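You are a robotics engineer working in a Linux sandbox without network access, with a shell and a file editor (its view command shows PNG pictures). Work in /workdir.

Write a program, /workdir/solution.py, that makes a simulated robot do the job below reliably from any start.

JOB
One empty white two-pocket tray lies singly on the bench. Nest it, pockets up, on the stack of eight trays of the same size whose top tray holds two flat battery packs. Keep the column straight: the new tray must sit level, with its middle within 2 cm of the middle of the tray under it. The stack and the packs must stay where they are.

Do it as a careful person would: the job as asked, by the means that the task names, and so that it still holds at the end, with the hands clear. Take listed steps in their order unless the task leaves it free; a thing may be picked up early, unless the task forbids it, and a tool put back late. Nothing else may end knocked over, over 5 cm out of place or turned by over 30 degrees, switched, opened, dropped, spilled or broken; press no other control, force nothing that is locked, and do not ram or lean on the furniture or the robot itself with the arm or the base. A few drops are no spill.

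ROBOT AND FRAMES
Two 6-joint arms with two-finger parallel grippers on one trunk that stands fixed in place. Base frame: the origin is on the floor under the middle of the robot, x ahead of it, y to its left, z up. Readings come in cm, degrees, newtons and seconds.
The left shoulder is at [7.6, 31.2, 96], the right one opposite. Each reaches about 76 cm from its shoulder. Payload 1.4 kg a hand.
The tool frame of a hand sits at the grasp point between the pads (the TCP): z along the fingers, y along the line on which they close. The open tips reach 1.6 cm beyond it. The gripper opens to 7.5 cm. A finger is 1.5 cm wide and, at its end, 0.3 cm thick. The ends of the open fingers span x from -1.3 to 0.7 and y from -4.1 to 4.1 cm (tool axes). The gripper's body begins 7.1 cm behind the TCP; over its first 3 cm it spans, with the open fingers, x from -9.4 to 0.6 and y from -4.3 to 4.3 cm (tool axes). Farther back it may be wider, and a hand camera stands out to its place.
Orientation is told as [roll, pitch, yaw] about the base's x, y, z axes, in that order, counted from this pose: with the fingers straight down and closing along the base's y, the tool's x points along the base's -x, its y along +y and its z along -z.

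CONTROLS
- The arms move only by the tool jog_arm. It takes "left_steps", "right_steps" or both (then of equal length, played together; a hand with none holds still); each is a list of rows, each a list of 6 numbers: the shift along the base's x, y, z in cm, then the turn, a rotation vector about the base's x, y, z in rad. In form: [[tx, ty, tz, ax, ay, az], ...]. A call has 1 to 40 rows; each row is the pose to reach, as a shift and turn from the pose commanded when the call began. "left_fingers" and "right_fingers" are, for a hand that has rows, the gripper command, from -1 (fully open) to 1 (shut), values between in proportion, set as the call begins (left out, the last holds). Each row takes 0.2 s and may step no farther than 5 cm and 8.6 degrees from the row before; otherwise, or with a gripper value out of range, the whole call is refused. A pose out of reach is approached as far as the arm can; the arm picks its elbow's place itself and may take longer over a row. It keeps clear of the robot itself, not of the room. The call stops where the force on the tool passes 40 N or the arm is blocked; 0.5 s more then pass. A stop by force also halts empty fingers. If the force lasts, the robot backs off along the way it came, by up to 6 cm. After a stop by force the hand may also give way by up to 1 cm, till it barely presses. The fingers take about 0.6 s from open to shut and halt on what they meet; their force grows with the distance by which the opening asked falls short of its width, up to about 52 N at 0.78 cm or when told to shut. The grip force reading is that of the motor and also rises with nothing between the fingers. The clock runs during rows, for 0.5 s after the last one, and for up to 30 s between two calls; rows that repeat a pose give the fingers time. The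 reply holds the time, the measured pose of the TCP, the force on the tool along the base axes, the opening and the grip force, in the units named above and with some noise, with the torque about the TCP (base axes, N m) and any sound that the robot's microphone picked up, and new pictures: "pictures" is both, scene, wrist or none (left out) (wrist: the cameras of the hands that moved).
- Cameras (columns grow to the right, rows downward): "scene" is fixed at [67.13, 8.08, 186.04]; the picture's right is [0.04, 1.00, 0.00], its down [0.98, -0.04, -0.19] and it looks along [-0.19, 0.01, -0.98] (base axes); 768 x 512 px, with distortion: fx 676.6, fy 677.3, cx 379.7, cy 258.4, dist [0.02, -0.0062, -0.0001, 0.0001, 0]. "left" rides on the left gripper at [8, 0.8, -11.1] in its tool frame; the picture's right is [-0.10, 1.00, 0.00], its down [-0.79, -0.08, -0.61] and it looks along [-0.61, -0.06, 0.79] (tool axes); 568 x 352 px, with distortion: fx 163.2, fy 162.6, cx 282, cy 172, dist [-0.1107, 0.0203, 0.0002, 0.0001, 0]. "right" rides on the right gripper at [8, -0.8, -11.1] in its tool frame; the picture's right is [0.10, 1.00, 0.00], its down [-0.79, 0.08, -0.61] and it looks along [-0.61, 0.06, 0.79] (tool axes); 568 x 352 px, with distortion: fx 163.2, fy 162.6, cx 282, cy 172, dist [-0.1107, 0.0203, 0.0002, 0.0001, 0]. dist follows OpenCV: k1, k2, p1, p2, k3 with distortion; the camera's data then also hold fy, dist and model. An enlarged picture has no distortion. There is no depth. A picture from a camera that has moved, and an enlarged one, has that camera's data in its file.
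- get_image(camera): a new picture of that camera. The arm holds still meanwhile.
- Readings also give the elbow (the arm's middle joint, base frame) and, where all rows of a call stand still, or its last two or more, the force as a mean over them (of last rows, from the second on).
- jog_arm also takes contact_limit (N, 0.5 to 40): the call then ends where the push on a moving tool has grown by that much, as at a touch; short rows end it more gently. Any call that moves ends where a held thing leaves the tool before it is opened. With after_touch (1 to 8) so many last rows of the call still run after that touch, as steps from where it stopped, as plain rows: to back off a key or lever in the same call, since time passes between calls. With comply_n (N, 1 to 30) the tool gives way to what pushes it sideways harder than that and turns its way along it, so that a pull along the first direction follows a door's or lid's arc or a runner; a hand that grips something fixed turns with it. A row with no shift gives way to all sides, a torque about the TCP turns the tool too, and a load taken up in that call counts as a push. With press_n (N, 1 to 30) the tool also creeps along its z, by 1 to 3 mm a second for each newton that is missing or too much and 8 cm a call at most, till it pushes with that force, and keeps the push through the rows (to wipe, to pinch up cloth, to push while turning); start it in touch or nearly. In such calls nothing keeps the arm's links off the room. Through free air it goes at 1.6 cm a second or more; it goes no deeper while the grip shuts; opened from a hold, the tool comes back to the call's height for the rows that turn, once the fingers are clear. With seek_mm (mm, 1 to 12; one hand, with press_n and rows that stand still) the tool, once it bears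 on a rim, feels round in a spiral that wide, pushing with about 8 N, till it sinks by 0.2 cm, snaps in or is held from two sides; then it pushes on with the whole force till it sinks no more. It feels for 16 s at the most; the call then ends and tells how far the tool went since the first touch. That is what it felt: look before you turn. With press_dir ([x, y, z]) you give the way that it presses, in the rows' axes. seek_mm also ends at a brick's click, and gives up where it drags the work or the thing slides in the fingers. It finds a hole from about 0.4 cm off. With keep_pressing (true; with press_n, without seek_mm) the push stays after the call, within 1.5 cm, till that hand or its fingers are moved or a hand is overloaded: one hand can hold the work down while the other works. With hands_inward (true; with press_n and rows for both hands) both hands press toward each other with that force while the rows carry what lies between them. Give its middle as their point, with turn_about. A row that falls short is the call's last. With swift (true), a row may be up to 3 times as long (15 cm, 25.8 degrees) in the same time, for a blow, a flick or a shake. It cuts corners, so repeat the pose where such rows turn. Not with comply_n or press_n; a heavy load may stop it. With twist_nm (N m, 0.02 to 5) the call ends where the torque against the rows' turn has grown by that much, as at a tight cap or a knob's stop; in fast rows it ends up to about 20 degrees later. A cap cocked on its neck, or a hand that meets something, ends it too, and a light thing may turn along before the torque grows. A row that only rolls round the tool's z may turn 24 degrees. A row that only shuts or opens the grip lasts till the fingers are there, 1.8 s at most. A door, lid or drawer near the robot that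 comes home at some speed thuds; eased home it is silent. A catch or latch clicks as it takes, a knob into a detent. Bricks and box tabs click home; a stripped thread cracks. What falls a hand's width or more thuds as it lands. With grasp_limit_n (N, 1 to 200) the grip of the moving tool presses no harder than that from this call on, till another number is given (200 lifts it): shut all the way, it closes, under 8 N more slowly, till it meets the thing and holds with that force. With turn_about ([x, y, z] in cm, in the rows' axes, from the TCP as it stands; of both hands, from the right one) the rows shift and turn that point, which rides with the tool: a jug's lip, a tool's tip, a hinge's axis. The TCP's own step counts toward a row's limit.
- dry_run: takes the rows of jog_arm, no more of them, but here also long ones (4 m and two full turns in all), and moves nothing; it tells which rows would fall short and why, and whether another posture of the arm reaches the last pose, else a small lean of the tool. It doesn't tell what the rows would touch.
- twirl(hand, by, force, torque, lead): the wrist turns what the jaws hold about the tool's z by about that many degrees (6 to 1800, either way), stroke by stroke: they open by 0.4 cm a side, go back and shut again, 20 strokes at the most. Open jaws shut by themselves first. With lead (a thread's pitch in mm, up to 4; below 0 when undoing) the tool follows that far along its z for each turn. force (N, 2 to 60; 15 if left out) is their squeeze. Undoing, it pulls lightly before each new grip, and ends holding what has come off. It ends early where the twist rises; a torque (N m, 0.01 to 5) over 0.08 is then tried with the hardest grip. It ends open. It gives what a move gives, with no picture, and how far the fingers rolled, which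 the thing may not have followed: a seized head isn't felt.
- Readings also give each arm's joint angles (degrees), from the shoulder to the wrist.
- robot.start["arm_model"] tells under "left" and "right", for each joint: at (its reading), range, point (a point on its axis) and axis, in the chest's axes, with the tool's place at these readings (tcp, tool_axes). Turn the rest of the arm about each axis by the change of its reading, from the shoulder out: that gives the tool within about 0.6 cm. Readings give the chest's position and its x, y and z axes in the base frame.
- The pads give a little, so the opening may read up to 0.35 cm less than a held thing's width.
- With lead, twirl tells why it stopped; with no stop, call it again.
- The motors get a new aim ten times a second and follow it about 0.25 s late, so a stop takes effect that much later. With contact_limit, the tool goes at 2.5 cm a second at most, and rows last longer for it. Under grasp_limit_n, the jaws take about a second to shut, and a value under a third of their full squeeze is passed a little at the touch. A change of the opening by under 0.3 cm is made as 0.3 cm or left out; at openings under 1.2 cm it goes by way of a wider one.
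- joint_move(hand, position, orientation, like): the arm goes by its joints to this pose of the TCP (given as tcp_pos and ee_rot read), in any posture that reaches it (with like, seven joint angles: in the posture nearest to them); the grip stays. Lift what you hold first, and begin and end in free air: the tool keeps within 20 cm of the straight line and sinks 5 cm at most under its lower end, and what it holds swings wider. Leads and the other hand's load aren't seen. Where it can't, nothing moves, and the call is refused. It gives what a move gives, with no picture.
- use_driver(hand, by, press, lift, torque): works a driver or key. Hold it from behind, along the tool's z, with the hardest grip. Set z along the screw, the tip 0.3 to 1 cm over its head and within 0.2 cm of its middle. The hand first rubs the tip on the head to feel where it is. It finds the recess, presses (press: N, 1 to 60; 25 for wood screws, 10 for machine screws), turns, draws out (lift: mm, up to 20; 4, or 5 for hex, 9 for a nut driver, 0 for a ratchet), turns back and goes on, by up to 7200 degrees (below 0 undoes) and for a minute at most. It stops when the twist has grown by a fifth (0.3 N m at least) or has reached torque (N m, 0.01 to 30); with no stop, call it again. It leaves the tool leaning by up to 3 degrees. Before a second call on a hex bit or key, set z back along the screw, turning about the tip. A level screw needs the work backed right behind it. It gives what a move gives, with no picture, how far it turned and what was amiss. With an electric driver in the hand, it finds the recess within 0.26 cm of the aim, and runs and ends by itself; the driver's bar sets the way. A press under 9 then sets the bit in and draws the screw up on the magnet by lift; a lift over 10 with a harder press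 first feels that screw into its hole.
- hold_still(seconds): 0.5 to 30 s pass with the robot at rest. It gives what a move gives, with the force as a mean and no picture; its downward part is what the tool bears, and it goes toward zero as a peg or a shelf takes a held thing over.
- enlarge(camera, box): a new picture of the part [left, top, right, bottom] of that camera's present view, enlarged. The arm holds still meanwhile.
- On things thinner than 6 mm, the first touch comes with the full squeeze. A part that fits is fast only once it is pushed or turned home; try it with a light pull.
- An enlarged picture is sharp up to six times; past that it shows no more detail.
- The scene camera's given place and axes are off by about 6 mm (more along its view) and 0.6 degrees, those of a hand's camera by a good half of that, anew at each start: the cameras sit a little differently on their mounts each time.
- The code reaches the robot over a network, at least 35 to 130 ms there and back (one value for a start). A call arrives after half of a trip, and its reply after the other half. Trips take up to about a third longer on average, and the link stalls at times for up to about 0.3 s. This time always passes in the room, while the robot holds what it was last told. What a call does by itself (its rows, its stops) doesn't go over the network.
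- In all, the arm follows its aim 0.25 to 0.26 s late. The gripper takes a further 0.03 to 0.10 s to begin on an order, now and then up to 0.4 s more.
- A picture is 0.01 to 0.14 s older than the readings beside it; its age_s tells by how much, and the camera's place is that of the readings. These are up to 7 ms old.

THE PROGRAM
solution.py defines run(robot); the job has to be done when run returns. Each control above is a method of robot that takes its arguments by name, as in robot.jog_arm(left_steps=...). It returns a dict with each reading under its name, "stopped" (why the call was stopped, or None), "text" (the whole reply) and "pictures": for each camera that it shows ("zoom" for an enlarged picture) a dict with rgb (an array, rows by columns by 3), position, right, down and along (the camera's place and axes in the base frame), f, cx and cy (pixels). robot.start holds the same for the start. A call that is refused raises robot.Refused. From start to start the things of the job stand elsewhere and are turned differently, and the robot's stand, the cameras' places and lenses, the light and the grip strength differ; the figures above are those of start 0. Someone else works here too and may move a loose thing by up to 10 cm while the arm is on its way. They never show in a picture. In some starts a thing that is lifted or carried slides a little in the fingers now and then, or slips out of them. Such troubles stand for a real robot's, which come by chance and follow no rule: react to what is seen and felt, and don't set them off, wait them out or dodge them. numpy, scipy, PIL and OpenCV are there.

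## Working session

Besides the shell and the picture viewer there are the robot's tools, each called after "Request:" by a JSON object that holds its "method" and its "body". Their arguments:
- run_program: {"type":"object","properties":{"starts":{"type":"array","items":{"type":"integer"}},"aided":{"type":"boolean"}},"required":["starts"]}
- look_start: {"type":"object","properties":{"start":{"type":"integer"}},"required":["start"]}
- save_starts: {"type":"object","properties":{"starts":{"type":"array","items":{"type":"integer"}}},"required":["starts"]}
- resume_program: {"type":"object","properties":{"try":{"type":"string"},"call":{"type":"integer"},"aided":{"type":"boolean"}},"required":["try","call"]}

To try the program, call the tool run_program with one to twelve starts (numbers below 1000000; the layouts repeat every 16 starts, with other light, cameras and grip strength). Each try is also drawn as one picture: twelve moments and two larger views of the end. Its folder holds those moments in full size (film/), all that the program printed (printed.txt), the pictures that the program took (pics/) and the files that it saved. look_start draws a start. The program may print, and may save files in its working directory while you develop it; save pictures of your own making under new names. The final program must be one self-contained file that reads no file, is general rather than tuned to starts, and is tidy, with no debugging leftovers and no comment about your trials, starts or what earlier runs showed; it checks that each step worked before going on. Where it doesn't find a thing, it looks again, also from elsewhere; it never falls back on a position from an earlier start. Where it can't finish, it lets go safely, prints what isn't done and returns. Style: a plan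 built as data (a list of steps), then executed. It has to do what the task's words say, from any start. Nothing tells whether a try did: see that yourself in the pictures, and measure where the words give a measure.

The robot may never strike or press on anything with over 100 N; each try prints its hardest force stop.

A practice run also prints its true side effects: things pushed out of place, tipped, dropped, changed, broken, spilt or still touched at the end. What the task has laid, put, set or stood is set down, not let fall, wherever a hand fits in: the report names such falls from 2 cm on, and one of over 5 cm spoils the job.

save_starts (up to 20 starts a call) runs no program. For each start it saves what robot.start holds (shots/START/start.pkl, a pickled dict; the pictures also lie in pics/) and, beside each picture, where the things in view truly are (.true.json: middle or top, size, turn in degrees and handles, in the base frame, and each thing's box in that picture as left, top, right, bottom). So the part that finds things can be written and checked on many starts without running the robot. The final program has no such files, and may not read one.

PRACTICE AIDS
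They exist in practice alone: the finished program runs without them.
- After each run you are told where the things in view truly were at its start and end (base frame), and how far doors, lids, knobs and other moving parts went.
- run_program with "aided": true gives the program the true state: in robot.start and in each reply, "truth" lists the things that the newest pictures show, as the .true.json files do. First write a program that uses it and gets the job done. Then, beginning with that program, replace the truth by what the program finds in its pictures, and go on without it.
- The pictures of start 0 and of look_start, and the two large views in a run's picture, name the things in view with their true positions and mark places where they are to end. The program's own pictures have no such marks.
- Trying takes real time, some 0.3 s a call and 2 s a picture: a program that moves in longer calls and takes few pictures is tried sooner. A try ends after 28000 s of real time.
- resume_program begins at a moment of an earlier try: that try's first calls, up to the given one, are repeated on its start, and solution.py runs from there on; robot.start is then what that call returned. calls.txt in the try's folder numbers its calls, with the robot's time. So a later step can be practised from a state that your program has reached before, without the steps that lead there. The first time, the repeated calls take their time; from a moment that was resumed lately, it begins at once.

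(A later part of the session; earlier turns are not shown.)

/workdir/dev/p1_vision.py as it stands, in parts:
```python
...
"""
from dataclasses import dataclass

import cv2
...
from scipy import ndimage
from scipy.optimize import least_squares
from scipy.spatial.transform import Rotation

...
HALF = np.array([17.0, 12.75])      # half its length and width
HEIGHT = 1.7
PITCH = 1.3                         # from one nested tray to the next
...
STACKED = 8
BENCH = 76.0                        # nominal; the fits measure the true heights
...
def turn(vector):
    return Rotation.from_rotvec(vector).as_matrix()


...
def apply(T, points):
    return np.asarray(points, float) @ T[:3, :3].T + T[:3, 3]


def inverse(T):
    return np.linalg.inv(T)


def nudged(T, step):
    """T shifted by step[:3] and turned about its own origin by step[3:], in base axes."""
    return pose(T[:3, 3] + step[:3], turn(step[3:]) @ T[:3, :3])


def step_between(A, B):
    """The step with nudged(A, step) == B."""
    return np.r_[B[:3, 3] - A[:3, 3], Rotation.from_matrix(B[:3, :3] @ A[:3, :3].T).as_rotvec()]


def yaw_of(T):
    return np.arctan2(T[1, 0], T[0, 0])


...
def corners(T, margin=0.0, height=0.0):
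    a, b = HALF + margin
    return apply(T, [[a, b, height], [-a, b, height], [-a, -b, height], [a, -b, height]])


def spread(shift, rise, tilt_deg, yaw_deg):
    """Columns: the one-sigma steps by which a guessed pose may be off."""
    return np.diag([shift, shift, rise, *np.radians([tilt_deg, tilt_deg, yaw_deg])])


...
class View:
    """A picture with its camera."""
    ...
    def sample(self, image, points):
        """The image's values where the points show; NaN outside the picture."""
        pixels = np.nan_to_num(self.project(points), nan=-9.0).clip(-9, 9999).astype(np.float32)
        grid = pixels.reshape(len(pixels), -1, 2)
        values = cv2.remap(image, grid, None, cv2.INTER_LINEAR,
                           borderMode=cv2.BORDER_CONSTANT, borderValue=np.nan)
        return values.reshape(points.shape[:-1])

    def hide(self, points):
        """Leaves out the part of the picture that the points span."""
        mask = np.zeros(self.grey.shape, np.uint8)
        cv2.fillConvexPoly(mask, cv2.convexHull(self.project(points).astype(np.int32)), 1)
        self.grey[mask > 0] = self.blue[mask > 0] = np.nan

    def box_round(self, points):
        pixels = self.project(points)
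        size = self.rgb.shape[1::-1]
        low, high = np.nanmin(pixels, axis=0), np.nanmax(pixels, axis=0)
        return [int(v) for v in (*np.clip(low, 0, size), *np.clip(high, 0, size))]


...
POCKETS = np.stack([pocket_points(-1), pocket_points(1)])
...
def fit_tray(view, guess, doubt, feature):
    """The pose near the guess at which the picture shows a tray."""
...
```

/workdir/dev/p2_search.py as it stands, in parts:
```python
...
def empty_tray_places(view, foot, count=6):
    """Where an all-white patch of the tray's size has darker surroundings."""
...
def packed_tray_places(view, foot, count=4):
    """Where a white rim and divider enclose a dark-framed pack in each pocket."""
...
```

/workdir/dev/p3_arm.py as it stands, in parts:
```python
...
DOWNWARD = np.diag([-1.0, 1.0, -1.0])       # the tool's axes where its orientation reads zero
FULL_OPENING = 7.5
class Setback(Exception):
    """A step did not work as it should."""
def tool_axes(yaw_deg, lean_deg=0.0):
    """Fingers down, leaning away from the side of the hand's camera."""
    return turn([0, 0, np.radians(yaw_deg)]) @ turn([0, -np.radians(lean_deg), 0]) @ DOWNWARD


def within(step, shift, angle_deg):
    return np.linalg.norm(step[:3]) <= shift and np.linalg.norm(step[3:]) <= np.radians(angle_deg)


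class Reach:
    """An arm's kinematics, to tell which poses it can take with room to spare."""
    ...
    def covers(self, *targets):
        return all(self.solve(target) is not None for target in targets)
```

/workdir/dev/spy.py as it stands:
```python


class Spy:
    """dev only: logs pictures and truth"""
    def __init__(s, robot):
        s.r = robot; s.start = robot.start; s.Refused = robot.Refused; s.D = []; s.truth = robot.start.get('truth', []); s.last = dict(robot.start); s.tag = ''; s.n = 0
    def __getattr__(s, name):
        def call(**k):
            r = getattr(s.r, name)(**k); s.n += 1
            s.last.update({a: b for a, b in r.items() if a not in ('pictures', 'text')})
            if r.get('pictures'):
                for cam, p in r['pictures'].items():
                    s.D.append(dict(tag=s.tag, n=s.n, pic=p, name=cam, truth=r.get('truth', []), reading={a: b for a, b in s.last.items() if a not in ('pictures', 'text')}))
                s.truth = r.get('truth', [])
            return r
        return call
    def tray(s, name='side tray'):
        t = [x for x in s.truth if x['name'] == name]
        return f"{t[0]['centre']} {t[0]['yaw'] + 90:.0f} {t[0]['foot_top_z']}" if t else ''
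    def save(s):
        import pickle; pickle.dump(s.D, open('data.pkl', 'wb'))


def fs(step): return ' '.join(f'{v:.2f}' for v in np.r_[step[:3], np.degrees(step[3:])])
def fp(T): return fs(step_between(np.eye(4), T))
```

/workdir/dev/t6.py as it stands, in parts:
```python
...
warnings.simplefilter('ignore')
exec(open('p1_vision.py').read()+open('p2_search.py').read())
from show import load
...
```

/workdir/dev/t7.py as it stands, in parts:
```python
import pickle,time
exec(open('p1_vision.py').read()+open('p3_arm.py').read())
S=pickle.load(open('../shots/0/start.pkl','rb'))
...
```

```bash
cd /workdir/dev; cat > p4_hand.py <<'E'


class Hand:
    """One arm, steered by its readings."""

    SILHOUETTE = [[x, side * y, z] for side in (-1, 1)      # of the gripper in its own camera
                  for x, y, z in [(0.7, 4.2, 1.8), (1.5, 7.3, -6.5), (0, 3.5, -10.5)]]

    def __init__(self, robot, name, reading, parking):
        self.robot, self.name, self.reading, self.parking = robot, name, reading, parking
        chest = pose(reading["chest position"], np.transpose(reading["chest axes"]))
        self.reach = Reach(reading["arm_model"][name], chest)
        self.command = self.pose        # the soft joints keep the arm a little off it

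    @property
    def pose(self):
        rotation = Rotation.from_euler("xyz", self.reading[f"{self.name}_ee_rot"], degrees=True)
        return pose(self.reading[f"{self.name}_tcp_pos"], rotation.as_matrix() @ DOWNWARD)

    @property
    def opening(self):
        return self.reading[f"{self.name}_gripper_width"]

    @property
    def parked(self):
        return within(step_between(self.pose, self.parking), 3, 10)

    def jog(self, step, stride=2.0, pause=0, opening=None, **options):
        """Shifts the command by the step, easing in and out."""
        count = max(np.linalg.norm(step[:3]) / stride, np.degrees(np.linalg.norm(step[3:])) / 5)
        count = int(np.clip(np.ceil(count), 1, 40 - pause))
        shares = (1 - np.cos(np.pi * np.arange(1, count + 1) / count)) / 2
        options[f"{self.name}_steps"] = np.outer(np.r_[shares, np.ones(pause)], step).tolist()
        if opening is not None:
            options[f"{self.name}_fingers"] = float(1 - 2 * opening / FULL_OPENING)
        try:
            self.reading.update(self.robot.jog_arm(**options))
        except self.robot.Refused as refusal:
            raise Setback(f"a move of the {self.name} arm was refused: {refusal}") from refusal
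        if self.reading["stopped"]:
            self.command = self.pose
            raise Setback(self.reading["stopped"])
        self.command = nudged(self.command, step)

    def move(self, target, **options):
        self.jog(step_between(self.pose, target), **options)

    def settle(self, target, shift=0.1, angle_deg=0.3, tries=4, **options):
        """Moves until the readings agree with the target."""
        for _ in range(tries):
            self.move(target, **options)
            if within(step_between(self.pose, target), shift, angle_deg):
                return

    def rest_at(self, target):
        """Commands the target with no allowance for a load, which then rests on what is below."""
        self.jog(step_between(self.command, target), stride=0.3)

    def set_fingers(self, opening):
        self.jog(np.zeros(6), pause=3, opening=opening)

    def look(self):
        view = View(self.robot.get_image(camera=self.name)["pictures"][self.name])
        view.hide(apply(self.pose, self.SILHOUETTE))
        return view
E
cat > p5_job.py <<'E'


# ------------------------------------------------------------------------------------ job

WALL = 0.7                          # inset of the middle of the rim's wall
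TIPS = 0.3                          # the fingertips' height where they span the flange too
OVER_FLANGE = (1.0, 1.7)            # the openings of such a grip; on the wall alone it is less
EMPTY = 0.5                         # the fingers hold nothing below this opening
ASTRIDE = 3.6                       # the opening with which they come down over the rim
CAMERA = (8.9, 0.0, -12.3)          # the middle of a hand's camera in the tool's frame
GAP = 4.0                           # kept between the stack and what passes beside it
LIFT = 2.0                          # of a tray carried over the bench
OVER = 3.0                          # above its seat, as the tray comes over the stack
SEAT_DEPTH = HEIGHT - PITCH
ROUNDS = 10


def shifted(T, x=0.0, y=0.0, z=0.0):
    return nudged(T, np.array([x, y, z, 0, 0, 0]))


def levelled(T, foot):
    return pose([T[0, 3], T[1, 3], foot], yaw=yaw_of(T))


def rim_grip(side_deg, lean_deg):
    """The tool's pose in the tray's frame as it pinches the middle of the near short rim."""
    lean = np.radians(lean_deg)
    height = TIPS + 1.6 * np.cos(lean) + 0.3 * np.sin(lean)
    return pose([WALL - HALF[0], 0, height], tool_axes(side_deg, lean_deg))


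def hover_over(hand, target):
    """A pose in reach from which the hand's camera sees the tray, or None."""
    choices = (shifted(target, x=-back, z=10.0) for back in (0, 3, 6, 9))
    return next((T for T in choices if hand.reach.covers(shifted(T, x=1))), None)


def fit_from_hand(view, guess, swing_deg, shift):
    """The tray as a hand's camera sees it, which may point off by the swing."""
    lever = guess[:3, 3] - view.origin
    swing = np.r_[np.cross(np.eye(3), lever).T, np.eye(3)] * np.radians(swing_deg)
    return fit_tray(view, guess, np.c_[swing, spread(shift, 0.6 * shift, 0.3, 1.5 * shift)], Outline)


class Job:
    """What is known of the scene, and the steps that change it. Poses are the scene camera's."""

    def __init__(self, robot):
        self.robot = robot
        reading = dict(robot.start)
        self.left = Hand(robot, "left", reading, pose([25, 45, 98], DOWNWARD))
        self.right = Hand(robot, "right", reading, pose([22, -38, 102], DOWNWARD))
        self.overview = None
        self.stack = None           # the pose of its top tray
        self.tray = None
        self.sighted = None         # the tray's pose as the hand's own camera has it
        self.hold = None            # the tray's pose in the frame of the hand that holds it
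        self.origin = None          # where that hand took it from

    # What follows from the poses.

    @property
    def seat(self):
        return self.stack @ pose([0, 0, PITCH])

    @property
    def bench(self):
        return self.stack[2, 3] - (STACKED - 1) * PITCH

    @property
    def seated(self):
        """Whether all four corners have sunk into the tray below."""
        offset = inverse(self.seat) @ self.tray
        return (np.abs(corners(offset)[:, 2]).max() < 0.65 * SEAT_DEPTH
                and np.linalg.norm(offset[:2, 3]) < 1.0)

    def above_stack(self, T):
        offset = (inverse(self.seat) @ T)[:3, 3]
        return offset[2] > -1.5 and (np.abs(offset[:2]) < HALF).all()

    def in_base(self, T):
        return shifted(T, z=BENCH - self.bench)

    def beside_stack(self, T):
        """T, moved to the left as far as it takes to keep the gap."""
        nearest = apply(inverse(self.stack), corners(T))[:, 1].min()
        return shifted(T, y=max(HALF[1] + GAP - nearest, 0))

    def way_up(self, T):
        """The tray's way from T to a level pose higher than the stack."""
        lifted = shifted(T, z=LIFT)
        if not self.above_stack(T):
            lifted = self.beside_stack(lifted)
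        high = pose([*lifted[:2, 3], self.seat[2, 3] + OVER], self.seat[:3, :3])
        return [shifted(T, z=LIFT), lifted, high if self.above_stack(T) else self.beside_stack(high)]

    def workable(self, hand, grip, poses):
        """Whether the hand can take the tray at the first pose and bring it to the others."""
        tools = [self.in_base(T) @ grip for T in poses]
        camera = apply(inverse(self.stack) @ poses[0] @ grip, CAMERA)
        clearance = np.linalg.norm(np.r_[np.abs(camera[:2]) - HALF, camera[2] - HEIGHT].clip(0))
        return (clearance > GAP and hand.reach.covers(*(shifted(T, x=1) for T in tools))
                and hover_over(hand, tools[0]) is not None)

    def nesting_grip(self, T):
        poses = [T, *self.way_up(T), shifted(self.seat, z=OVER), self.seat]
        grips = (rim_grip(90, lean) for lean in (30, 36))
        return next((grip for grip in grips if self.workable(self.right, grip, poses)), None)

    def handover_place(self):
        for back in (5, 7, 9):
            place = self.beside_stack(levelled(shifted(self.stack, x=-back), self.bench))
            if self.nesting_grip(shifted(place, x=0.3, y=0.7)) is not None:
                return place
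        raise Setback("the right hand reaches no place beside the stack")

    def fetching_grip(self, place):
        for side, lean in ((-90, 0), (-90, 15), (-90, 30), (90, 0)):
            if self.workable(self.left, rim_grip(side, lean), [self.tray, place]):
                return rim_grip(side, lean)
        raise Setback("the tray lies out of reach")

    # Looking.

    def zoom(self, T, margin=2.5):
        box = self.overview.box_round(np.r_[corners(T, margin), corners(T, margin, 4.0)])
        if min(box[2] - box[0], box[3] - box[1]) < 20:
            return self.overview
        return View(self.robot.enlarge(camera="scene", box=box)["pictures"]["zoom"])

    def best_fit(self, guesses, doubt, margin):
        """The best supported of the fits to a close view, fitted again to a closer one."""
        view = self.zoom(guesses[0], margin)
        fit = max((fit_tray(view, guess, doubt, Section) for guess in guesses),
                  key=lambda fit: fit.found.sum())
        return fit_tray(self.zoom(fit.pose), fit.pose, spread(0.3, 0.5, 0.6, 0.6), Section)

    def stack_in_view(self):
        places = packed_tray_places(self.overview, BENCH + (STACKED - 1) * PITCH)
        fit = self.best_fit(places, spread(1.5, 1.0, 0.7, 2.0), margin=6)
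        note('stack', fit.found.sum(), fit.sides, fp(fit.pose), darkness(self.overview, fit.pose).round(2))
        packed = darkness(self.overview, fit.pose).min() > 0.04
        return fit.pose if fit.share > 0.7 and fit.sides >= 4 and packed else None

    def tray_on_bench(self):
        for place in empty_tray_places(self.overview, self.bench):
            fit = fit_tray(self.overview, place, spread(1.0, 0.3, 0.5, 2.0), Outline)
            if fit.share > 0.75 and fit.sides >= 3:
                fit = fit_tray(self.zoom(fit.pose), fit.pose, spread(0.4, 0.5, 0.7, 0.7), Section)
                note('bench', round(fit.share, 2), fit.sides, fp(fit.pose), darkness(self.overview, fit.pose).round(2))
                if fit.share > 0.7:
                    return levelled(fit.pose, self.bench)
        return None

    def tray_at_stack(self):
        """The tray where it lies on the stack or leans against it."""
        guesses = [self.seat @ pose([x, y, 0.2]) for y in (0, 4, 8, 12) for x in (0, -4)]
        for slope in np.radians([8, 16, 24, 32, 40]):
            foot = HALF[1] + min(2 * HALF[1] * np.cos(slope), STACKED * PITCH / np.tan(slope))
            middle = [foot - HALF[1] * np.cos(slope), HALF[1] * np.sin(slope) - STACKED * PITCH]
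            guesses += [self.seat @ pose([x, *middle], turn([-slope, 0, 0])) for x in (0, -4, -8)]
        for near, margin in ((guesses[:1], 2.5), (guesses[4:] + guesses[:4], 22)):
            fit = self.best_fit(near, spread(1.5, 0.5, 2.5, 3.0), margin)
            note('at stack', round(fit.share, 2), fit.sides, fp(inverse(self.seat) @ fit.pose), darkness(self.overview, fit.pose).round(2))
            if fit.share > 0.7 and fit.sides >= 4 and darkness(self.overview, fit.pose).max() < 0.04:
                return fit.pose
        return None

    def tray_from_hand(self):
        """Looks over the bench with the left hand's camera."""
        for y in (45, 25):
            self.left.move(pose([28, y, 104], tool_axes(-90)), stride=3)
            view = self.left.look()
            for place in empty_tray_places(view, BENCH):
                fit = fit_from_hand(view, place, 3.0, 2.0)
                note('lookout', round(fit.share, 2), fit.sides, fp(fit.pose))
                if fit.share > 0.8 and fit.sides >= 3:
                    return levelled(fit.pose, self.bench)
        return None

    def survey(self):
        """Finds the stack and the tray, with both arms out of the way."""
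        self.park()
        self.overview = View(self.robot.get_image(camera="scene")["pictures"]["scene"])
        stack = self.stack_in_view()
        if stack is None and self.stack is None:
            raise Setback("the stack with the two packs was not found")
        searches = [self.tray_on_bench, self.tray_at_stack, self.tray_from_hand]
        if stack is None:
            searches[:2] = searches[1::-1]
        else:
            self.stack = stack
        self.tray = next((T for T in (search() for search in searches) if T is not None), None)
        note('truth', self.robot.tray())
        if self.tray is None:
            raise Setback("the empty tray was not found")

    def sight(self, hand, swing_deg, shift):
        fit = fit_from_hand(hand.look(), self.sighted, swing_deg, shift)
        note('sight', round(fit.share, 2), fit.sides, fs(step_between(self.sighted, fit.pose)))
        if fit.share < 0.75 or fit.sides < 2:
            raise Setback("the tray is no longer where it was seen")
        self.sighted = fit.pose

    def measure(self, hand, shift):
        """Measures the held tray, which may also have slid in the fingers."""
        view = self.zoom(self.tray)
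        fit = fit_tray(view, self.tray, spread(shift, 0.7 * shift, 2 * shift, 2 * shift), Section)
        if fit.found.sum() < 26:
            wide = fit_tray(view, self.tray, spread(1.5, 1.2, 4.0, 4.0), Section)
            fit = max(fit, wide, key=lambda fit: fit.found.sum())
        note('  m', fit.found.sum(), round(fit.doubt, 2), 'chg', fs(step_between(self.tray, fit.pose)), '| rel', fp(inverse(self.seat) @ fit.pose), '|', self.robot.tray(), hand.opening)
        if fit.found.sum() < 18 or fit.sides < 3:
            raise Setback("the held tray was lost from sight")
        self.tray, self.hold = fit.pose, inverse(hand.pose) @ fit.pose

    # Moving.

    def park(self):
        for hand in (self.right, self.left):
            if not hand.parked:
                hand.move(hand.parking, stride=3)

    def follow(self, hand):
        if hand.opening < EMPTY:
            raise Setback("the tray slipped out of the fingers")
        self.tray = hand.pose @ self.hold

    def bring(self, hand, T, **options):
        hand.settle(T @ inverse(self.hold), **options)
        self.follow(hand)

    def approach(self, hand, grip):
        self.sighted = self.in_base(self.tray)
        hand.settle(hover_over(hand, self.sighted @ grip), tries=2, stride=3, opening=ASTRIDE)
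        self.sight(hand, swing_deg=3.0, shift=1.2)
        hand.settle(shifted(self.sighted @ grip, z=3.2), tries=3)
        self.sight(hand, swing_deg=0.7, shift=0.3)

    def pinch(self, hand, grip):
        """Closes a little lower each time, until the opening shows that the flange is held too."""
        height, on_flange = 0.9, False
        while height > -1.3:
            hand.settle(shifted(self.sighted @ grip, z=height), angle_deg=0.5, contact_limit=20)
            hand.set_fingers(0)
            note('pinch', round(height, 2), hand.opening, fs(step_between(hand.pose, hand.command)))
            width = hand.opening
            if width > OVER_FLANGE[1] or (width < EMPTY and height < 0.5):
                break
            if width > OVER_FLANGE[0] and on_flange:
                self.sight(hand, swing_deg=1.0, shift=0.7)
                self.origin, self.hold = self.tray, inverse(hand.pose) @ self.tray
                return
            on_flange = width > OVER_FLANGE[0]
            height -= 0.15 if on_flange else 0.3 if width > EMPTY else 0.8
            hand.set_fingers(ASTRIDE)
        raise Setback("the fingers did not get hold of the rim")

    def carry_to(self, hand, place):
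        start, step = self.tray, step_between(self.tray, place)
        self.bring(hand, shifted(start, z=LIFT), tries=2)
        for share in np.linspace(0, 1, 2 + int(np.degrees(np.linalg.norm(step[3:])) / 15)):
            self.bring(hand, self.beside_stack(shifted(nudged(start, share * step), z=LIFT)), tries=1)

    def set_down(self, hand, place):
        self.bring(hand, shifted(place, z=0.6), tries=3)
        hand.rest_at(place @ inverse(self.hold))
        self.follow(hand)

    def lift(self, hand):
        for T in self.way_up(self.tray):
            self.bring(hand, T, shift=0.3, angle_deg=0.7, tries=2, stride=1.5)
        self.measure(hand, 1.0)

    def carry_over_stack(self, hand):
        self.bring(hand, self.way_up(self.tray)[-1], tries=1)
        self.bring(hand, shifted(self.seat, z=OVER), tries=2, stride=1.5)
        self.measure(hand, 0.6)

    def align(self, hand, target):
        for _ in range(4):
            self.bring(hand, target, shift=0.05, angle_deg=0.12)
            self.measure(hand, 0.3)
            error = np.abs(corners(self.tray) - corners(target)).max(axis=0)
            if (error < (0.2, 0.12, 0.35)).all():
                return

    def work_in(self, hand):
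        """Eases the tray that rests on the rim toward its seat; True once it has sunk in."""
        for _ in range(7):
            self.follow(hand)
            self.measure(hand, 0.3)
            if self.seated:
                return True
            step = 2 * step_between(self.tray, self.seat) * [1, 1, 0, 0, 0, 1]
            step = np.clip(step, *np.outer([-1, 1], [0.5, 0.5, 0, 0, 0, np.radians(1)]))
            hand.jog(step_between(hand.pose, nudged(self.tray, step) @ inverse(self.hold)), stride=0.2)
        return False

    def lower_into_stack(self, hand):
        for x, y in ((0.1, 0.0), (0.2, 0.1), (0.0, -0.1), (0.2, -0.15), (-0.1, 0.15)):
            aim = self.seat @ pose([x, y, 0])
            self.align(hand, shifted(aim, z=1.0))
            hand.jog(np.array([0, 0, -0.8, 0, 0, 0]), stride=0.3)
            hand.rest_at(aim @ inverse(self.hold))
            note('down')
            if self.work_in(hand):
                return
        raise Setback("the tray would not sink into the one below")

    def let_go(self, hand):
        hand.rest_at(hand.pose)
        hand.set_fingers(ASTRIDE)
        self.hold = None
        if hand.opening < OVER_FLANGE[1]:
            raise Setback("the fingers did not open")

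    def withdraw(self, hand):
        hand.move(shifted(hand.pose, z=3.5))
        hand.move(shifted(hand.pose, x=-3, z=max(93 - hand.pose[2, 3], 2)))
        hand.move(hand.parking, stride=3)

    def recover(self):
        """Sets down what is still held and takes the hands away."""
        for hand in (self.left, self.right):
            if hand.parked:
                continue
            if self.hold is not None and hand.opening > EMPTY:
                place = self.seat if self.above_stack(self.tray) else self.origin
                with suppress(Setback):
                    self.bring(hand, pose([*place[:2, 3], self.tray[2, 3]], place[:3, :3]), tries=1)
                    self.set_down(hand, place)
            for step in (self.let_go, self.withdraw):
                with suppress(Setback):
                    step(hand)


def plan(job):
    """The steps that bring the tray, as it lies now, nearer to its seat: (name, action, arguments)."""
    grip = job.nesting_grip(job.tray)
    if grip is not None:
        hand = job.right
        carrying = [("lift the tray", job.lift, [hand]),
                    ("carry it over the stack", job.carry_over_stack, [hand]),
                    ("lower it into the stack", job.lower_into_stack, [hand])]
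    else:
        hand, place = job.left, job.handover_place()
        grip = job.fetching_grip(place)
        carrying = [("carry the tray into the right hand's reach", job.carry_to, [hand, place]),
                    ("set it down there", job.set_down, [hand, place])]
    return [("reach for the tray", job.approach, [hand, grip]),
            ("pinch its rim", job.pinch, [hand, grip]),
            *carrying,
            ("let go", job.let_go, [hand]),
            ("take the hand away", job.withdraw, [hand])]


def run(robot):
    job = Job(robot)
    for rounds_left in range(ROUNDS, -1, -1):
        name = "look at the bench"
        try:
            job.survey()
            if job.seated:
                print("The tray is nested on the stack.")
                return
            if rounds_left:
                for name, action, arguments in plan(job):
                    action(*arguments)
        except Setback as setback:
            print(f"Could not {name}: {setback}.")
            job.recover()
    print("Not done: the tray is not nested on the stack.")
E
python3 - <<'E'
s=open('p1_vision.py').read()
s=s.replace("from dataclasses import dataclass\n","from contextlib import suppress\nfrom dataclasses import dataclass\n").replace("from scipy.optimize import least_squares\n","")
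open('p1_vision.py','w').write(s)
s=open('p2_search.py').read()
s+='''

def darkness(view, T):
    """The share of each pocket that is dark, as the packs' frames are."""
    floor = view.sample(view.grey, apply(T, POCKETS))
    return (floor < 0.55 * np.median(np.nan_to_num(floor))).mean(axis=(1, 2))
'''
open('p2_search.py','w').write(s)
E
cat > devtail.py <<'E'


def note(*a): LOG.append(' '.join(str(x) for x in a))
LOG = []
_run = run
_print = print
def print(*a): _print(*a); note('>>', *a)
def run(robot):
    import warnings; warnings.simplefilter('ignore')
    robot = Spy(robot)
    try: _run(robot)
    finally:
        robot.save(); open('notes.txt', 'w').write('\n'.join(LOG) + '\n')
E
cat > build.sh <<'E'
#!/bin/bash
cd /workdir/dev
if [ "$1" = final ]; then cat p1_vision.py p2_search.py p3_arm.py p4_hand.py p5_job.py | grep -v "^ *note(" > ../solution.py
else cat p1_vision.py p2_search.py p3_arm.py p4_hand.py p5_job.py spy.py devtail.py $1 > ../solution.py; fi
python3 -m py_compile ../solution.py; wc -l ../solution.py
E
chmod +x build.sh; ./build.sh
```

```text
923 ../solution.py
```

Request:
{"method": "run_program", "body": {"starts": [0,5,11], "aided": true}}

```text
start 0: the program ran to its end; ended at 285 s after 240 calls; force stops 0; side effects: none; picture: runs/013_start0/film.png
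truly, at the start (base frame, cm): side tray middle [60.7, 27.2, 76.8], turned -90.0 degrees; left tray middle [55.4, -18.7, 85.9], turned -92.0 degrees; plain battery pack middle [44.6, -17.1, 85.7], turned -92.0 degrees; laid tape strip middle [48.4, -22.5, 86.0], turned -92.0 degrees; lead of pack b one zero two middle [50.7, -24.8, 85.6], turned to -0.8 degrees (shut 0.0, open 90.0); battery tray middle [55.4, -18.7, 84.6], turned -92.0 degrees; battery tray middle [55.3, -18.7, 83.3], turned -92.0 degrees; battery tray middle [55.4, -18.7, 82.0], turned -92.0 degrees; battery tray middle [55.3, -18.7, 80.7], turned -92.0 degrees; battery tray middle [55.2, -18.7, 79.4], turned -91.0 degrees; battery tray middle [55.2, -18.7, 78.1], turned -92.0 degrees; battery tray middle [55.2, -18.7, 76.8], turned -92.0 degrees; plain battery pack middle [61.0, -19.3, 85.7], turned -92.0 degrees; laid tape strip middle [64.8, -24.6, 86.0], turned -92.0 degrees
truly, at the end (base frame, cm): side tray middle [55.4, -18.8, 87.3], turned -92.0 degrees; left tray middle [55.4, -18.7, 85.9], turned -92.0 degrees; laid tape strip middle [48.4, -22.5, 86.0], turned -92.0 degrees; plain battery pack middle [44.6, -17.1, 85.7], turned -92.0 degrees; battery tray middle [55.4, -18.7, 84.6], turned -92.0 degrees; battery tray middle [55.3, -18.7, 83.3], turned -92.0 degrees; battery tray middle [55.4, -18.7, 82.0], turned -92.0 degrees; large tray middle [57.9, -48.1, 79.5], turned -88.0 degrees; battery tray middle [55.3, -18.7, 80.7], turned -92.0 degrees; large battery tray middle [57.8, -48.0, 78.1], turned -87.0 degrees; battery tray middle [55.2, -18.7, 79.4], turned -91.0 degrees
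truly, parts that move: lead of pack b one zero two turns from 0 (shut) to 90 (open) degrees: -0.8 at the start, -0.8 to -0.8 on the way, -0.8 at the end; lead of pack b one zero one turns from 0 (shut) to 90 (open) degrees: -0.8 at the start, -0.8 to -0.8 on the way, -0.8 at the end
Could not reach for the tray: the tray is no longer where it was seen.
Could not lift the tray: stopped in row 2 (right hand): the held thing left the tool; the commanded pose is now the measured one.
The tray is nested on the stack.

start 5: the program ran to its end; ended at 73 s after 65 calls; force stops 0; side effects: none; picture: runs/013_start5/film.png
truly, at the start (base frame, cm): side tray middle [44.7, 19.7, 76.8], turned -90.0 degrees; left tray middle [50.4, -18.7, 85.9], turned -92.0 degrees; plain battery pack middle [39.6, -17.1, 85.7], turned -92.0 degrees; laid tape strip middle [43.4, -22.5, 86.0], turned -92.0 degrees; lead of pack b one zero two middle [45.7, -24.8, 85.6], turned to -0.8 degrees (shut 0.0, open 90.0); battery tray middle [50.4, -18.7, 84.6], turned -92.0 degrees; battery tray middle [50.3, -18.7, 83.3], turned -92.0 degrees; battery tray middle [50.4, -18.7, 82.0], turned -92.0 degrees; battery tray middle [50.3, -18.7, 80.7], turned -92.0 degrees; battery tray middle [50.2, -18.7, 79.4], turned -91.0 degrees; battery tray middle [50.2, -18.7, 78.1], turned -92.0 degrees; battery tray middle [50.2, -18.7, 76.8], turned -92.0 degrees; plain battery pack middle [56.0, -19.3, 85.7], turned -92.0 degrees; laid tape strip middle [59.8, -24.6, 86.0], turned -92.0 degrees; lead of pack b one zero one middle [62.0, -26.9, 85.6], turned to -0.8 degrees (shut 0.0, open 90.0)
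truly, at the end (base frame, cm): side tray middle [50.3, -18.7, 87.3], turned -92.0 degrees; left tray middle [50.4, -18.7, 85.9], turned -92.0 degrees; laid tape strip middle [43.4, -22.5, 86.0], turned -92.0 degrees; lead of pack b one zero two middle [45.7, -24.8, 85.6], turned to -0.8 degrees (shut 0.0, open 90.0); plain battery pack middle [39.6, -17.1, 85.7], turned -92.0 degrees; battery tray middle [50.4, -18.7, 84.6], turned -92.0 degrees; battery tray middle [50.3, -18.7, 83.3], turned -92.0 degrees; large tray middle [52.9, -48.1, 79.5], turned -88.0 degrees; battery tray middle [50.4, -18.7, 82.0], turned -92.0 degrees; large battery tray middle [52.8, -48.0, 78.1], turned -87.0 degrees; battery tray middle [50.3, -18.7, 80.7], turned -92.0 degrees; large battery tray middle [52.7, -48.0, 76.8], turned -87.0 degrees; battery tray middle [50.2, -18.7, 79.4], turned -91.0 degrees; battery tray middle [50.2, -18.7, 78.1], turned -92.0 degrees; plain battery pack middle [56.0, -19.3, 85.7], turned -92.0 degrees; battery tray middle [50.2, -18.7, 76.8], turned -92.0 degrees
truly, parts that move: lead of pack b one zero two turns from 0 (shut) to 90 (open) degrees: -0.8 at the start, -0.8 to -0.8 on the way, -0.8 at the end; lead of pack b one zero one turns from 0 (shut) to 90 (open) degrees: -0.8 at the start, -0.8 to -0.8 on the way, -0.8 at the end
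The tray is nested on the stack.

start 11: the program ran to its end; ended at 1886 s after 1954 calls; force stops 0; side effects: none; picture: runs/013_start11/film.png
truly, at the start (base frame, cm): side tray middle [57.9, 20.5, 76.8], turned -90.0 degrees; left tray middle [65.4, -18.7, 85.9], turned -92.0 degrees; plain battery pack middle [54.6, -17.1, 85.7], turned -92.0 degrees; laid tape strip middle [58.4, -22.5, 86.0], turned -92.0 degrees; lead of pack b one zero two middle [60.7, -24.8, 85.6], turned to -0.8 degrees (shut 0.0, open 90.0); battery tray middle [65.4, -18.7, 84.6], turned -92.0 degrees; battery tray middle [65.3, -18.7, 83.3], turned -92.0 degrees; battery tray middle [65.4, -18.7, 82.0], turned -92.0 degrees; battery tray middle [65.3, -18.7, 80.7], turned -92.0 degrees
truly, at the end (base frame, cm): side tray middle [64.7, -20.3, 87.6], turned -97.0 degrees; left tray middle [64.2, -17.6, 85.9], turned -93.0 degrees; plain battery pack middle [55.3, -16.0, 85.7], turned -93.0 degrees
truly, parts that move: lead of pack b one zero two turns from 0 (shut) to 90 (open) degrees: -0.8 at the start, -1.2 to -0.8 on the way, -1.2 at the end; lead of pack b one zero one turns from 0 (shut) to 90 (open) degrees: -0.8 at the start, -1.2 to -0.8 on the way, -1.2 at the end
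Could not pinch its rim: the fingers did not get hold of the rim.
Could not lower it into the stack: the tray would not sink into the one below.
Could not lower it into the stack: the tray would not sink into the one below.
Could not lower it into the stack: the tray would not sink into the one below.
Could not lower it into the stack: the tray would not sink into the one below.
Could not lower it into the stack: the tray would not sink into the one below.
Could not lower it into the stack: the tray would not sink into the one below.
Could not lower it into the stack: the tray would not sink into the one below.
Could not lower it into the stack: the tray would not sink into the one below.
Not done: the tray is not nested on the stack.
```

```bash
cd /workdir; cut -c1-190 runs/013_start11/notes.txt | head -90
```

```text
stack 46 5 64.43 -18.90 84.25 0.46 0.10 -2.30 [0.11 0.16]
bench 1.0 5 57.26 20.37 75.01 0.16 0.13 -0.54 [0. 0.]
truth [57.9, 20.5, 76.8] 0 [76.0, 77.7]
sight 1.0 4 0.61 -1.47 1.22 -2.44 -2.26 -0.08
sight 1.0 3 -0.19 0.18 0.02 0.03 0.03 0.09
pinch 0.9 0.0 -0.16 0.16 -0.42 0.38 0.46 -0.22
pinch 0.1 0.84 -0.23 0.18 -0.35 0.29 0.60 0.00
pinch -0.2 0.84 -0.06 0.01 -0.04 0.11 0.18 0.01
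pinch -0.5 0.84 -0.12 0.10 -0.27 0.23 0.47 -0.15
pinch -0.8 1.12 -0.42 0.14 -0.85 0.27 1.14 -0.09
pinch -0.95 0.84 1.08 -0.55 -0.90 -1.71 -1.57 -0.60
pinch -1.25 1.12 -4.33 0.81 -2.48 0.30 9.87 0.51
>> Could not pinch its rim: the fingers did not get hold of the rim.
stack 46 5 64.43 -18.90 84.25 0.45 0.10 -2.30 [0.11 0.16]
bench 1.0 5 54.82 20.33 75.00 0.13 0.04 -2.91 [0. 0.]
truth [55.5, 20.4, 76.8] -2 [76.0, 77.7]
sight 1.0 4 0.59 -1.52 1.23 -2.84 -2.08 -0.07
sight 1.0 3 -0.21 0.22 -0.00 0.10 0.06 0.10
pinch 0.9 0.8 -0.04 -0.00 0.34 -0.04 -0.15 0.23
pinch 0.6 0.8 -0.03 -0.04 0.35 0.01 -0.21 0.10
pinch 0.3 0.84 0.11 -0.08 -0.14 0.19 0.24 0.06
pinch 0.0 0.84 0.24 -0.15 0.02 -0.15 -0.12 -0.01
pinch -0.3 0.84 -0.17 0.06 -0.16 0.55 0.71 -0.16
pinch -0.6 1.12 0.14 0.02 -0.09 0.39 -0.05 0.09
pinch -0.75 1.12 -0.09 0.01 -0.29 0.35 0.53 0.00
sight 1.0 2 0.01 -0.08 0.10 -0.01 -0.43 -0.69
stack 46 5 64.43 -18.90 84.25 0.45 0.11 -2.30 [0.11 0.16]
bench 1.0 5 59.31 10.86 75.02 0.24 0.08 -2.89 [0. 0.]
truth [60.0, 11.0, 76.8] -2 [76.0, 77.7]
sight 1.0 3 0.02 0.48 -1.28 1.78 4.06 3.19
sight 0.92 3 0.67 -0.13 0.12 0.47 0.05 -0.72
pinch 0.9 0.82 0.06 -0.08 0.08 -0.10 0.11 -0.07
pinch 0.6 0.82 0.20 0.09 0.14 0.46 -0.26 -0.08
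pinch 0.3 1.1 -0.06 -0.31 -0.89 -0.80 0.32 0.17
pinch 0.15 1.12 -0.35 -0.76 -1.49 -1.71 0.70 0.06
sight 1.0 2 0.47 -0.24 0.56 -0.05 -2.17 -0.14
  m 40 0.11 chg 1.00 -0.81 0.09 -0.23 -1.77 -0.93 | rel -5.06 28.92 2.56 0.51 -2.57 -1.42 | [61.2, 10.3, 90.2] -3 [88.4, 92.0] 1.12
  m 38 0.11 chg -1.10 0.30 -0.13 -2.14 1.07 2.52 | rel -1.24 0.45 2.81 -2.21 1.21 2.76 | [64.2, -18.1, 90.2] 1 [88.5, 91.9] 1.12
  m 38 0.11 chg 0.03 -0.18 0.11 0.14 -0.21 -0.05 | rel -0.06 -0.24 0.52 0.36 0.37 -0.55 | [65.3, -18.9, 87.9] -2 [86.8, 89.0] 1.12
  m 38 0.11 chg 0.03 -0.22 0.05 0.06 -0.06 -0.30 | rel 0.34 -0.18 1.29 0.20 -0.41 -0.26 | [65.7, -18.9, 88.7] -2 [87.7, 89.7] 1.12
  m 38 0.11 chg -0.03 0.14 -0.04 -0.09 0.11 0.12 | rel -0.13 0.13 0.49 -0.48 0.45 0.16 | [65.3, -18.5, 87.9] -2 [86.8, 88.9] 1.12
  m 38 0.11 chg -0.07 0.18 -0.03 -0.04 -0.05 0.25 | rel -0.13 0.13 0.94 -0.12 0.47 0.27 | [65.3, -18.5, 88.3] -2 [87.3, 89.3] 1.12
down
  m 38 0.1 chg 0.03 0.11 0.42 -2.10 -0.31 0.42 | rel 0.27 -0.27 1.36 -0.13 -5.58 -0.90 | [65.5, -18.9, 88.8] -3 [86.3, 91.3] 1.12
  m 38 0.1 chg 0.01 -0.07 0.03 -0.21 0.05 -0.18 | rel 0.28 -0.25 1.45 -0.14 -5.77 -0.96 | [65.6, -18.9, 88.9] -3 [86.3, 91.4] 1.12
  m 38 0.1 chg 0.06 -0.20 0.09 -0.15 0.07 -0.12 | rel 0.30 0.03 1.89 -0.10 -7.13 -0.15 | [65.6, -18.6, 89.3] -2 [86.3, 92.2] 1.12
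  m 38 0.1 chg 0.00 0.09 -0.01 -0.22 0.13 -0.00 | rel 0.27 0.04 2.02 -0.09 -7.55 -0.17 | [65.5, -18.6, 89.4] -2 [86.3, 92.5] 1.12
  m 38 0.1 chg 0.01 0.01 0.01 -0.18 0.09 -0.01 | rel 0.24 0.04 2.22 -0.13 -8.26 -0.18 | [65.5, -18.6, 89.6] -2 [86.3, 92.9] 1.12
  m 39 0.1 chg -0.01 0.02 0.03 -0.05 0.01 -0.11 | rel 0.11 0.16 2.48 -0.08 -9.12 0.25 | [65.3, -18.5, 89.9] -2 [86.3, 93.4] 1.12
  m 39 0.1 chg -0.03 0.08 0.04 -0.18 0.01 0.02 | rel 0.04 0.19 2.71 -0.08 -9.89 0.37 | [65.3, -18.5, 90.1] -1 [86.3, 93.9] 1.12
  m 37 0.11 chg 0.09 0.04 -0.16 0.05 -1.15 -0.05 | rel -0.02 0.05 0.02 0.04 -0.12 0.10 | [65.4, -18.6, 87.3] -2 [86.4, 88.2] 1.1
  m 38 0.11 chg -0.17 -0.31 -0.14 0.31 0.10 -0.14 | rel -0.10 -0.18 0.70 0.07 0.48 -0.38 | [65.3, -18.9, 88.0] -2 [87.0, 89.1] 1.1
  m 38 0.11 chg 0.01 0.07 0.01 0.01 0.12 0.06 | rel 0.39 0.23 1.30 -0.17 -0.33 0.06 | [65.8, -18.5, 88.6] -2 [87.7, 89.6] 1.1
  m 38 0.11 chg -0.05 0.19 -0.11 0.00 0.11 0.25 | rel 0.07 0.35 0.44 0.15 0.24 0.27 | [65.5, -18.3, 87.8] -2 [86.8, 88.8] 1.1
down
  m 39 0.1 chg -0.00 0.03 0.27 -2.14 0.29 0.10 | rel 0.81 -0.13 1.46 0.54 -5.44 -1.73 | [66.1, -18.8, 88.9] -4 [86.3, 91.5] 1.1
  m 40 0.1 chg 0.01 -0.03 0.03 -0.25 0.13 -0.18 | rel 0.82 -0.10 1.66 0.48 -6.01 -1.78 | [66.1, -18.8, 89.1] -4 [86.3, 91.8] 1.1
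  m 41 0.1 chg -0.00 -0.11 -0.00 -0.13 0.12 -0.18 | rel 0.81 -0.07 1.88 0.47 -6.73 -1.77 | [66.1, -18.8, 89.3] -4 [86.3, 92.2] 1.1
  m 41 0.09 chg 0.02 -0.07 0.03 -0.19 0.13 -0.38 | rel 0.73 0.03 2.06 0.42 -7.36 -1.38 | [66.0, -18.6, 89.5] -3 [86.3, 92.6] 1.1
  m 41 0.09 chg -0.02 0.14 -0.04 -0.29 0.19 0.15 | rel 0.42 0.45 2.19 0.46 -7.75 0.05 | [65.7, -18.2, 89.6] -2 [86.3, 92.9] 1.1
  m 41 0.09 chg 0.01 0.13 -0.00 -0.31 0.11 0.14 | rel 0.13 0.75 2.40 0.51 -8.44 1.28 | [65.4, -17.9, 89.8] -1 [86.3, 93.3] 1.1
  m 41 0.09 chg -0.01 0.05 0.10 -0.35 -0.07 -0.02 | rel 0.07 0.75 2.71 0.46 -9.48 1.33 | [65.3, -17.9, 90.1] 0 [86.3, 93.9] 1.1
  m 40 0.1 chg 0.09 0.13 -0.08 0.05 -1.56 0.72 | rel -0.37 -0.23 -0.04 -0.34 -0.05 0.61 | [65.0, -18.9, 87.3] -1 [86.4, 88.2] 1.1
  m 40 0.11 chg -0.16 -0.25 -0.22 -0.21 0.36 -0.08 | rel -0.47 -0.61 0.59 -0.76 1.38 -0.47 | [64.9, -19.2, 88.0] -2 [86.5, 89.4] 1.1
  m 40 0.1 chg -0.03 -0.20 -0.03 -0.04 0.19 -0.13 | rel 0.16 -0.05 1.00 0.35 -0.19 0.07 | [65.5, -18.7, 88.4] -2 [87.4, 89.3] 1.1
down
  m 40 0.1 chg 0.05 0.08 0.20 -2.39 0.57 0.13 | rel 0.32 -0.83 0.94 -0.01 -3.90 -2.76 | [65.6, -19.5, 88.3] -5 [86.3, 90.3] 1.1
  m 40 0.1 chg 0.02 -0.17 -0.01 -0.19 0.12 -0.31 | rel 0.33 -0.83 1.04 -0.02 -4.23 -2.88 | [65.6, -19.5, 88.4] -5 [86.3, 90.5] 1.1
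  m 40 0.1 chg 0.02 -0.07 0.02 -0.20 0.06 -0.12 | rel 0.34 -0.73 1.32 -0.02 -5.18 -2.57 | [65.6, -19.4, 88.7] -4 [86.3, 91.1] 1.1
  m 41 0.1 chg -0.01 0.01 0.03 -0.17 0.16 -0.05 | rel 0.33 -0.44 1.70 0.07 -6.38 -1.74 | [65.6, -19.1, 89.1] -4 [86.3, 91.8] 1.1
  m 41 0.09 chg 0.03 0.03 -0.00 -0.09 0.08 0.05 | rel 0.32 -0.12 1.97 0.08 -7.28 -0.76 | [65.6, -18.8, 89.4] -3 [86.3, 92.4] 1.1
  m 41 0.09 chg 0.04 0.02 0.03 -0.05 0.09 -0.03 | rel 0.29 0.17 2.23 -0.16 -8.07 0.10 | [65.5, -18.5, 89.6] -2 [86.4, 92.9] 1.1
  m 41 0.09 chg 0.06 -0.01 0.09 -0.10 -0.13 -0.09 | rel 0.24 0.18 2.50 -0.07 -9.05 0.17 | [65.5, -18.5, 89.9] -2 [86.4, 93.4] 1.1
  m 41 0.1 chg -0.08 0.14 -0.05 0.35 -1.55 -0.18 | rel -0.52 0.01 -0.03 0.07 0.13 0.06 | [64.9, -18.6, 87.3] -2 [86.4, 88.2] 1.1
  m 40 0.11 chg -0.22 0.01 -0.20 -0.02 0.35 0.13 | rel -0.40 -0.39 0.71 -0.47 1.46 -0.32 | [65.0, -19.0, 88.1] -2 [86.7, 89.4] 1.1
  m 40 0.1 chg -0.00 -0.20 -0.03 -0.09 0.15 -0.21 | rel 0.03 -0.51 0.67 0.04 0.61 -0.42 | [65.4, -19.2, 88.1] -2 [87.0, 89.1] 1.1
  m 41 0.1 chg 0.02 -0.11 -0.02 0.13 0.13 -0.16 | rel 0.07 -0.18 0.77 0.14 0.46 0.05 | [65.5, -18.8, 88.1] -2 [87.1, 89.2] 1.1
down
  m 41 0.1 chg 0.04 0.29 0.09 -2.67 0.91 0.86 | rel 0.50 -0.51 0.80 -0.02 -3.43 -1.94 | [65.8, -19.2, 88.2] -4 [86.4, 90.0] 1.1
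  m 41 0.1 chg 0.04 -0.13 0.01 -0.11 0.13 -0.20 | rel 0.51 -0.53 0.95 -0.06 -3.92 -2.10 | [65.8, -19.2, 88.3] -4 [86.4, 90.3] 1.1
  m 40 0.1 chg -0.01 -0.03 0.01 -0.26 0.11 -0.07 | rel 0.52 -0.25 1.30 0.01 -5.10 -1.26 | [65.8, -18.9, 88.7] -3 [86.4, 91.1] 1.1
  m 41 0.09 chg -0.01 -0.03 0.01 -0.12 0.07 -0.09 | rel 0.52 -0.14 1.42 0.02 -5.58 -0.94 | [65.8, -18.8, 88.9] -3 [86.3, 91.4] 1.1
  m 41 0.09 chg 0.02 0.03 0.01 -0.12 0.12 -0.02 | rel 0.49 0.18 1.84 0.11 -6.86 -0.00 | [65.8, -18.5, 89.2] -2 [86.3, 92.2] 1.1
  m 42 0.09 chg 0.00 0.03 0.08 -0.11 0.03 0.03 | rel 0.44 0.40 2.21 0.14 -8.04 0.70 | [65.7, -18.3, 89.6] -1 [86.3, 92.9] 1.1
  m 41 0.09 chg 0.05 0.08 0.12 -0.08 -0.15 0.06 | rel 0.36 0.42 2.61 0.19 -9.32 0.71 | [65.6, -18.3, 90.0] -1 [86.4, 93.7] 1.1
  m 41 0.1 chg -0.06 -0.08 0.01 0.01 -1.86 -0.27 | rel -0.91 -0.03 0.00 -0.31 0.14 -0.29 | [64.5, -18.7, 87.3] -2 [86.4, 88.3] 1.1
  m 41 0.1 chg -0.17 -0.04 -0.21 0.06 0.31 -0.10 | rel -0.54 -0.05 0.38 -0.49 1.17 -0.26 | [64.9, -18.7, 87.8] -2 [86.4, 89.1] 1.1
  m 41 0.1 chg -0.09 0.03 -0.07 0.02 0.57 -0.03 | rel 0.34 0.28 1.22 0.20 -0.56 0.09 | [65.9, -18.4, 88.7] -2 [87.5, 89.8] 1.1
  m 41 0.1 chg 0.06 0.01 -0.10 0.00 0.12 0.04 | rel -0.31 0.17 0.75 0.08 0.58 0.03 | [65.1, -18.5, 88.1] -2 [87.0, 89.2] 1.1
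down
```

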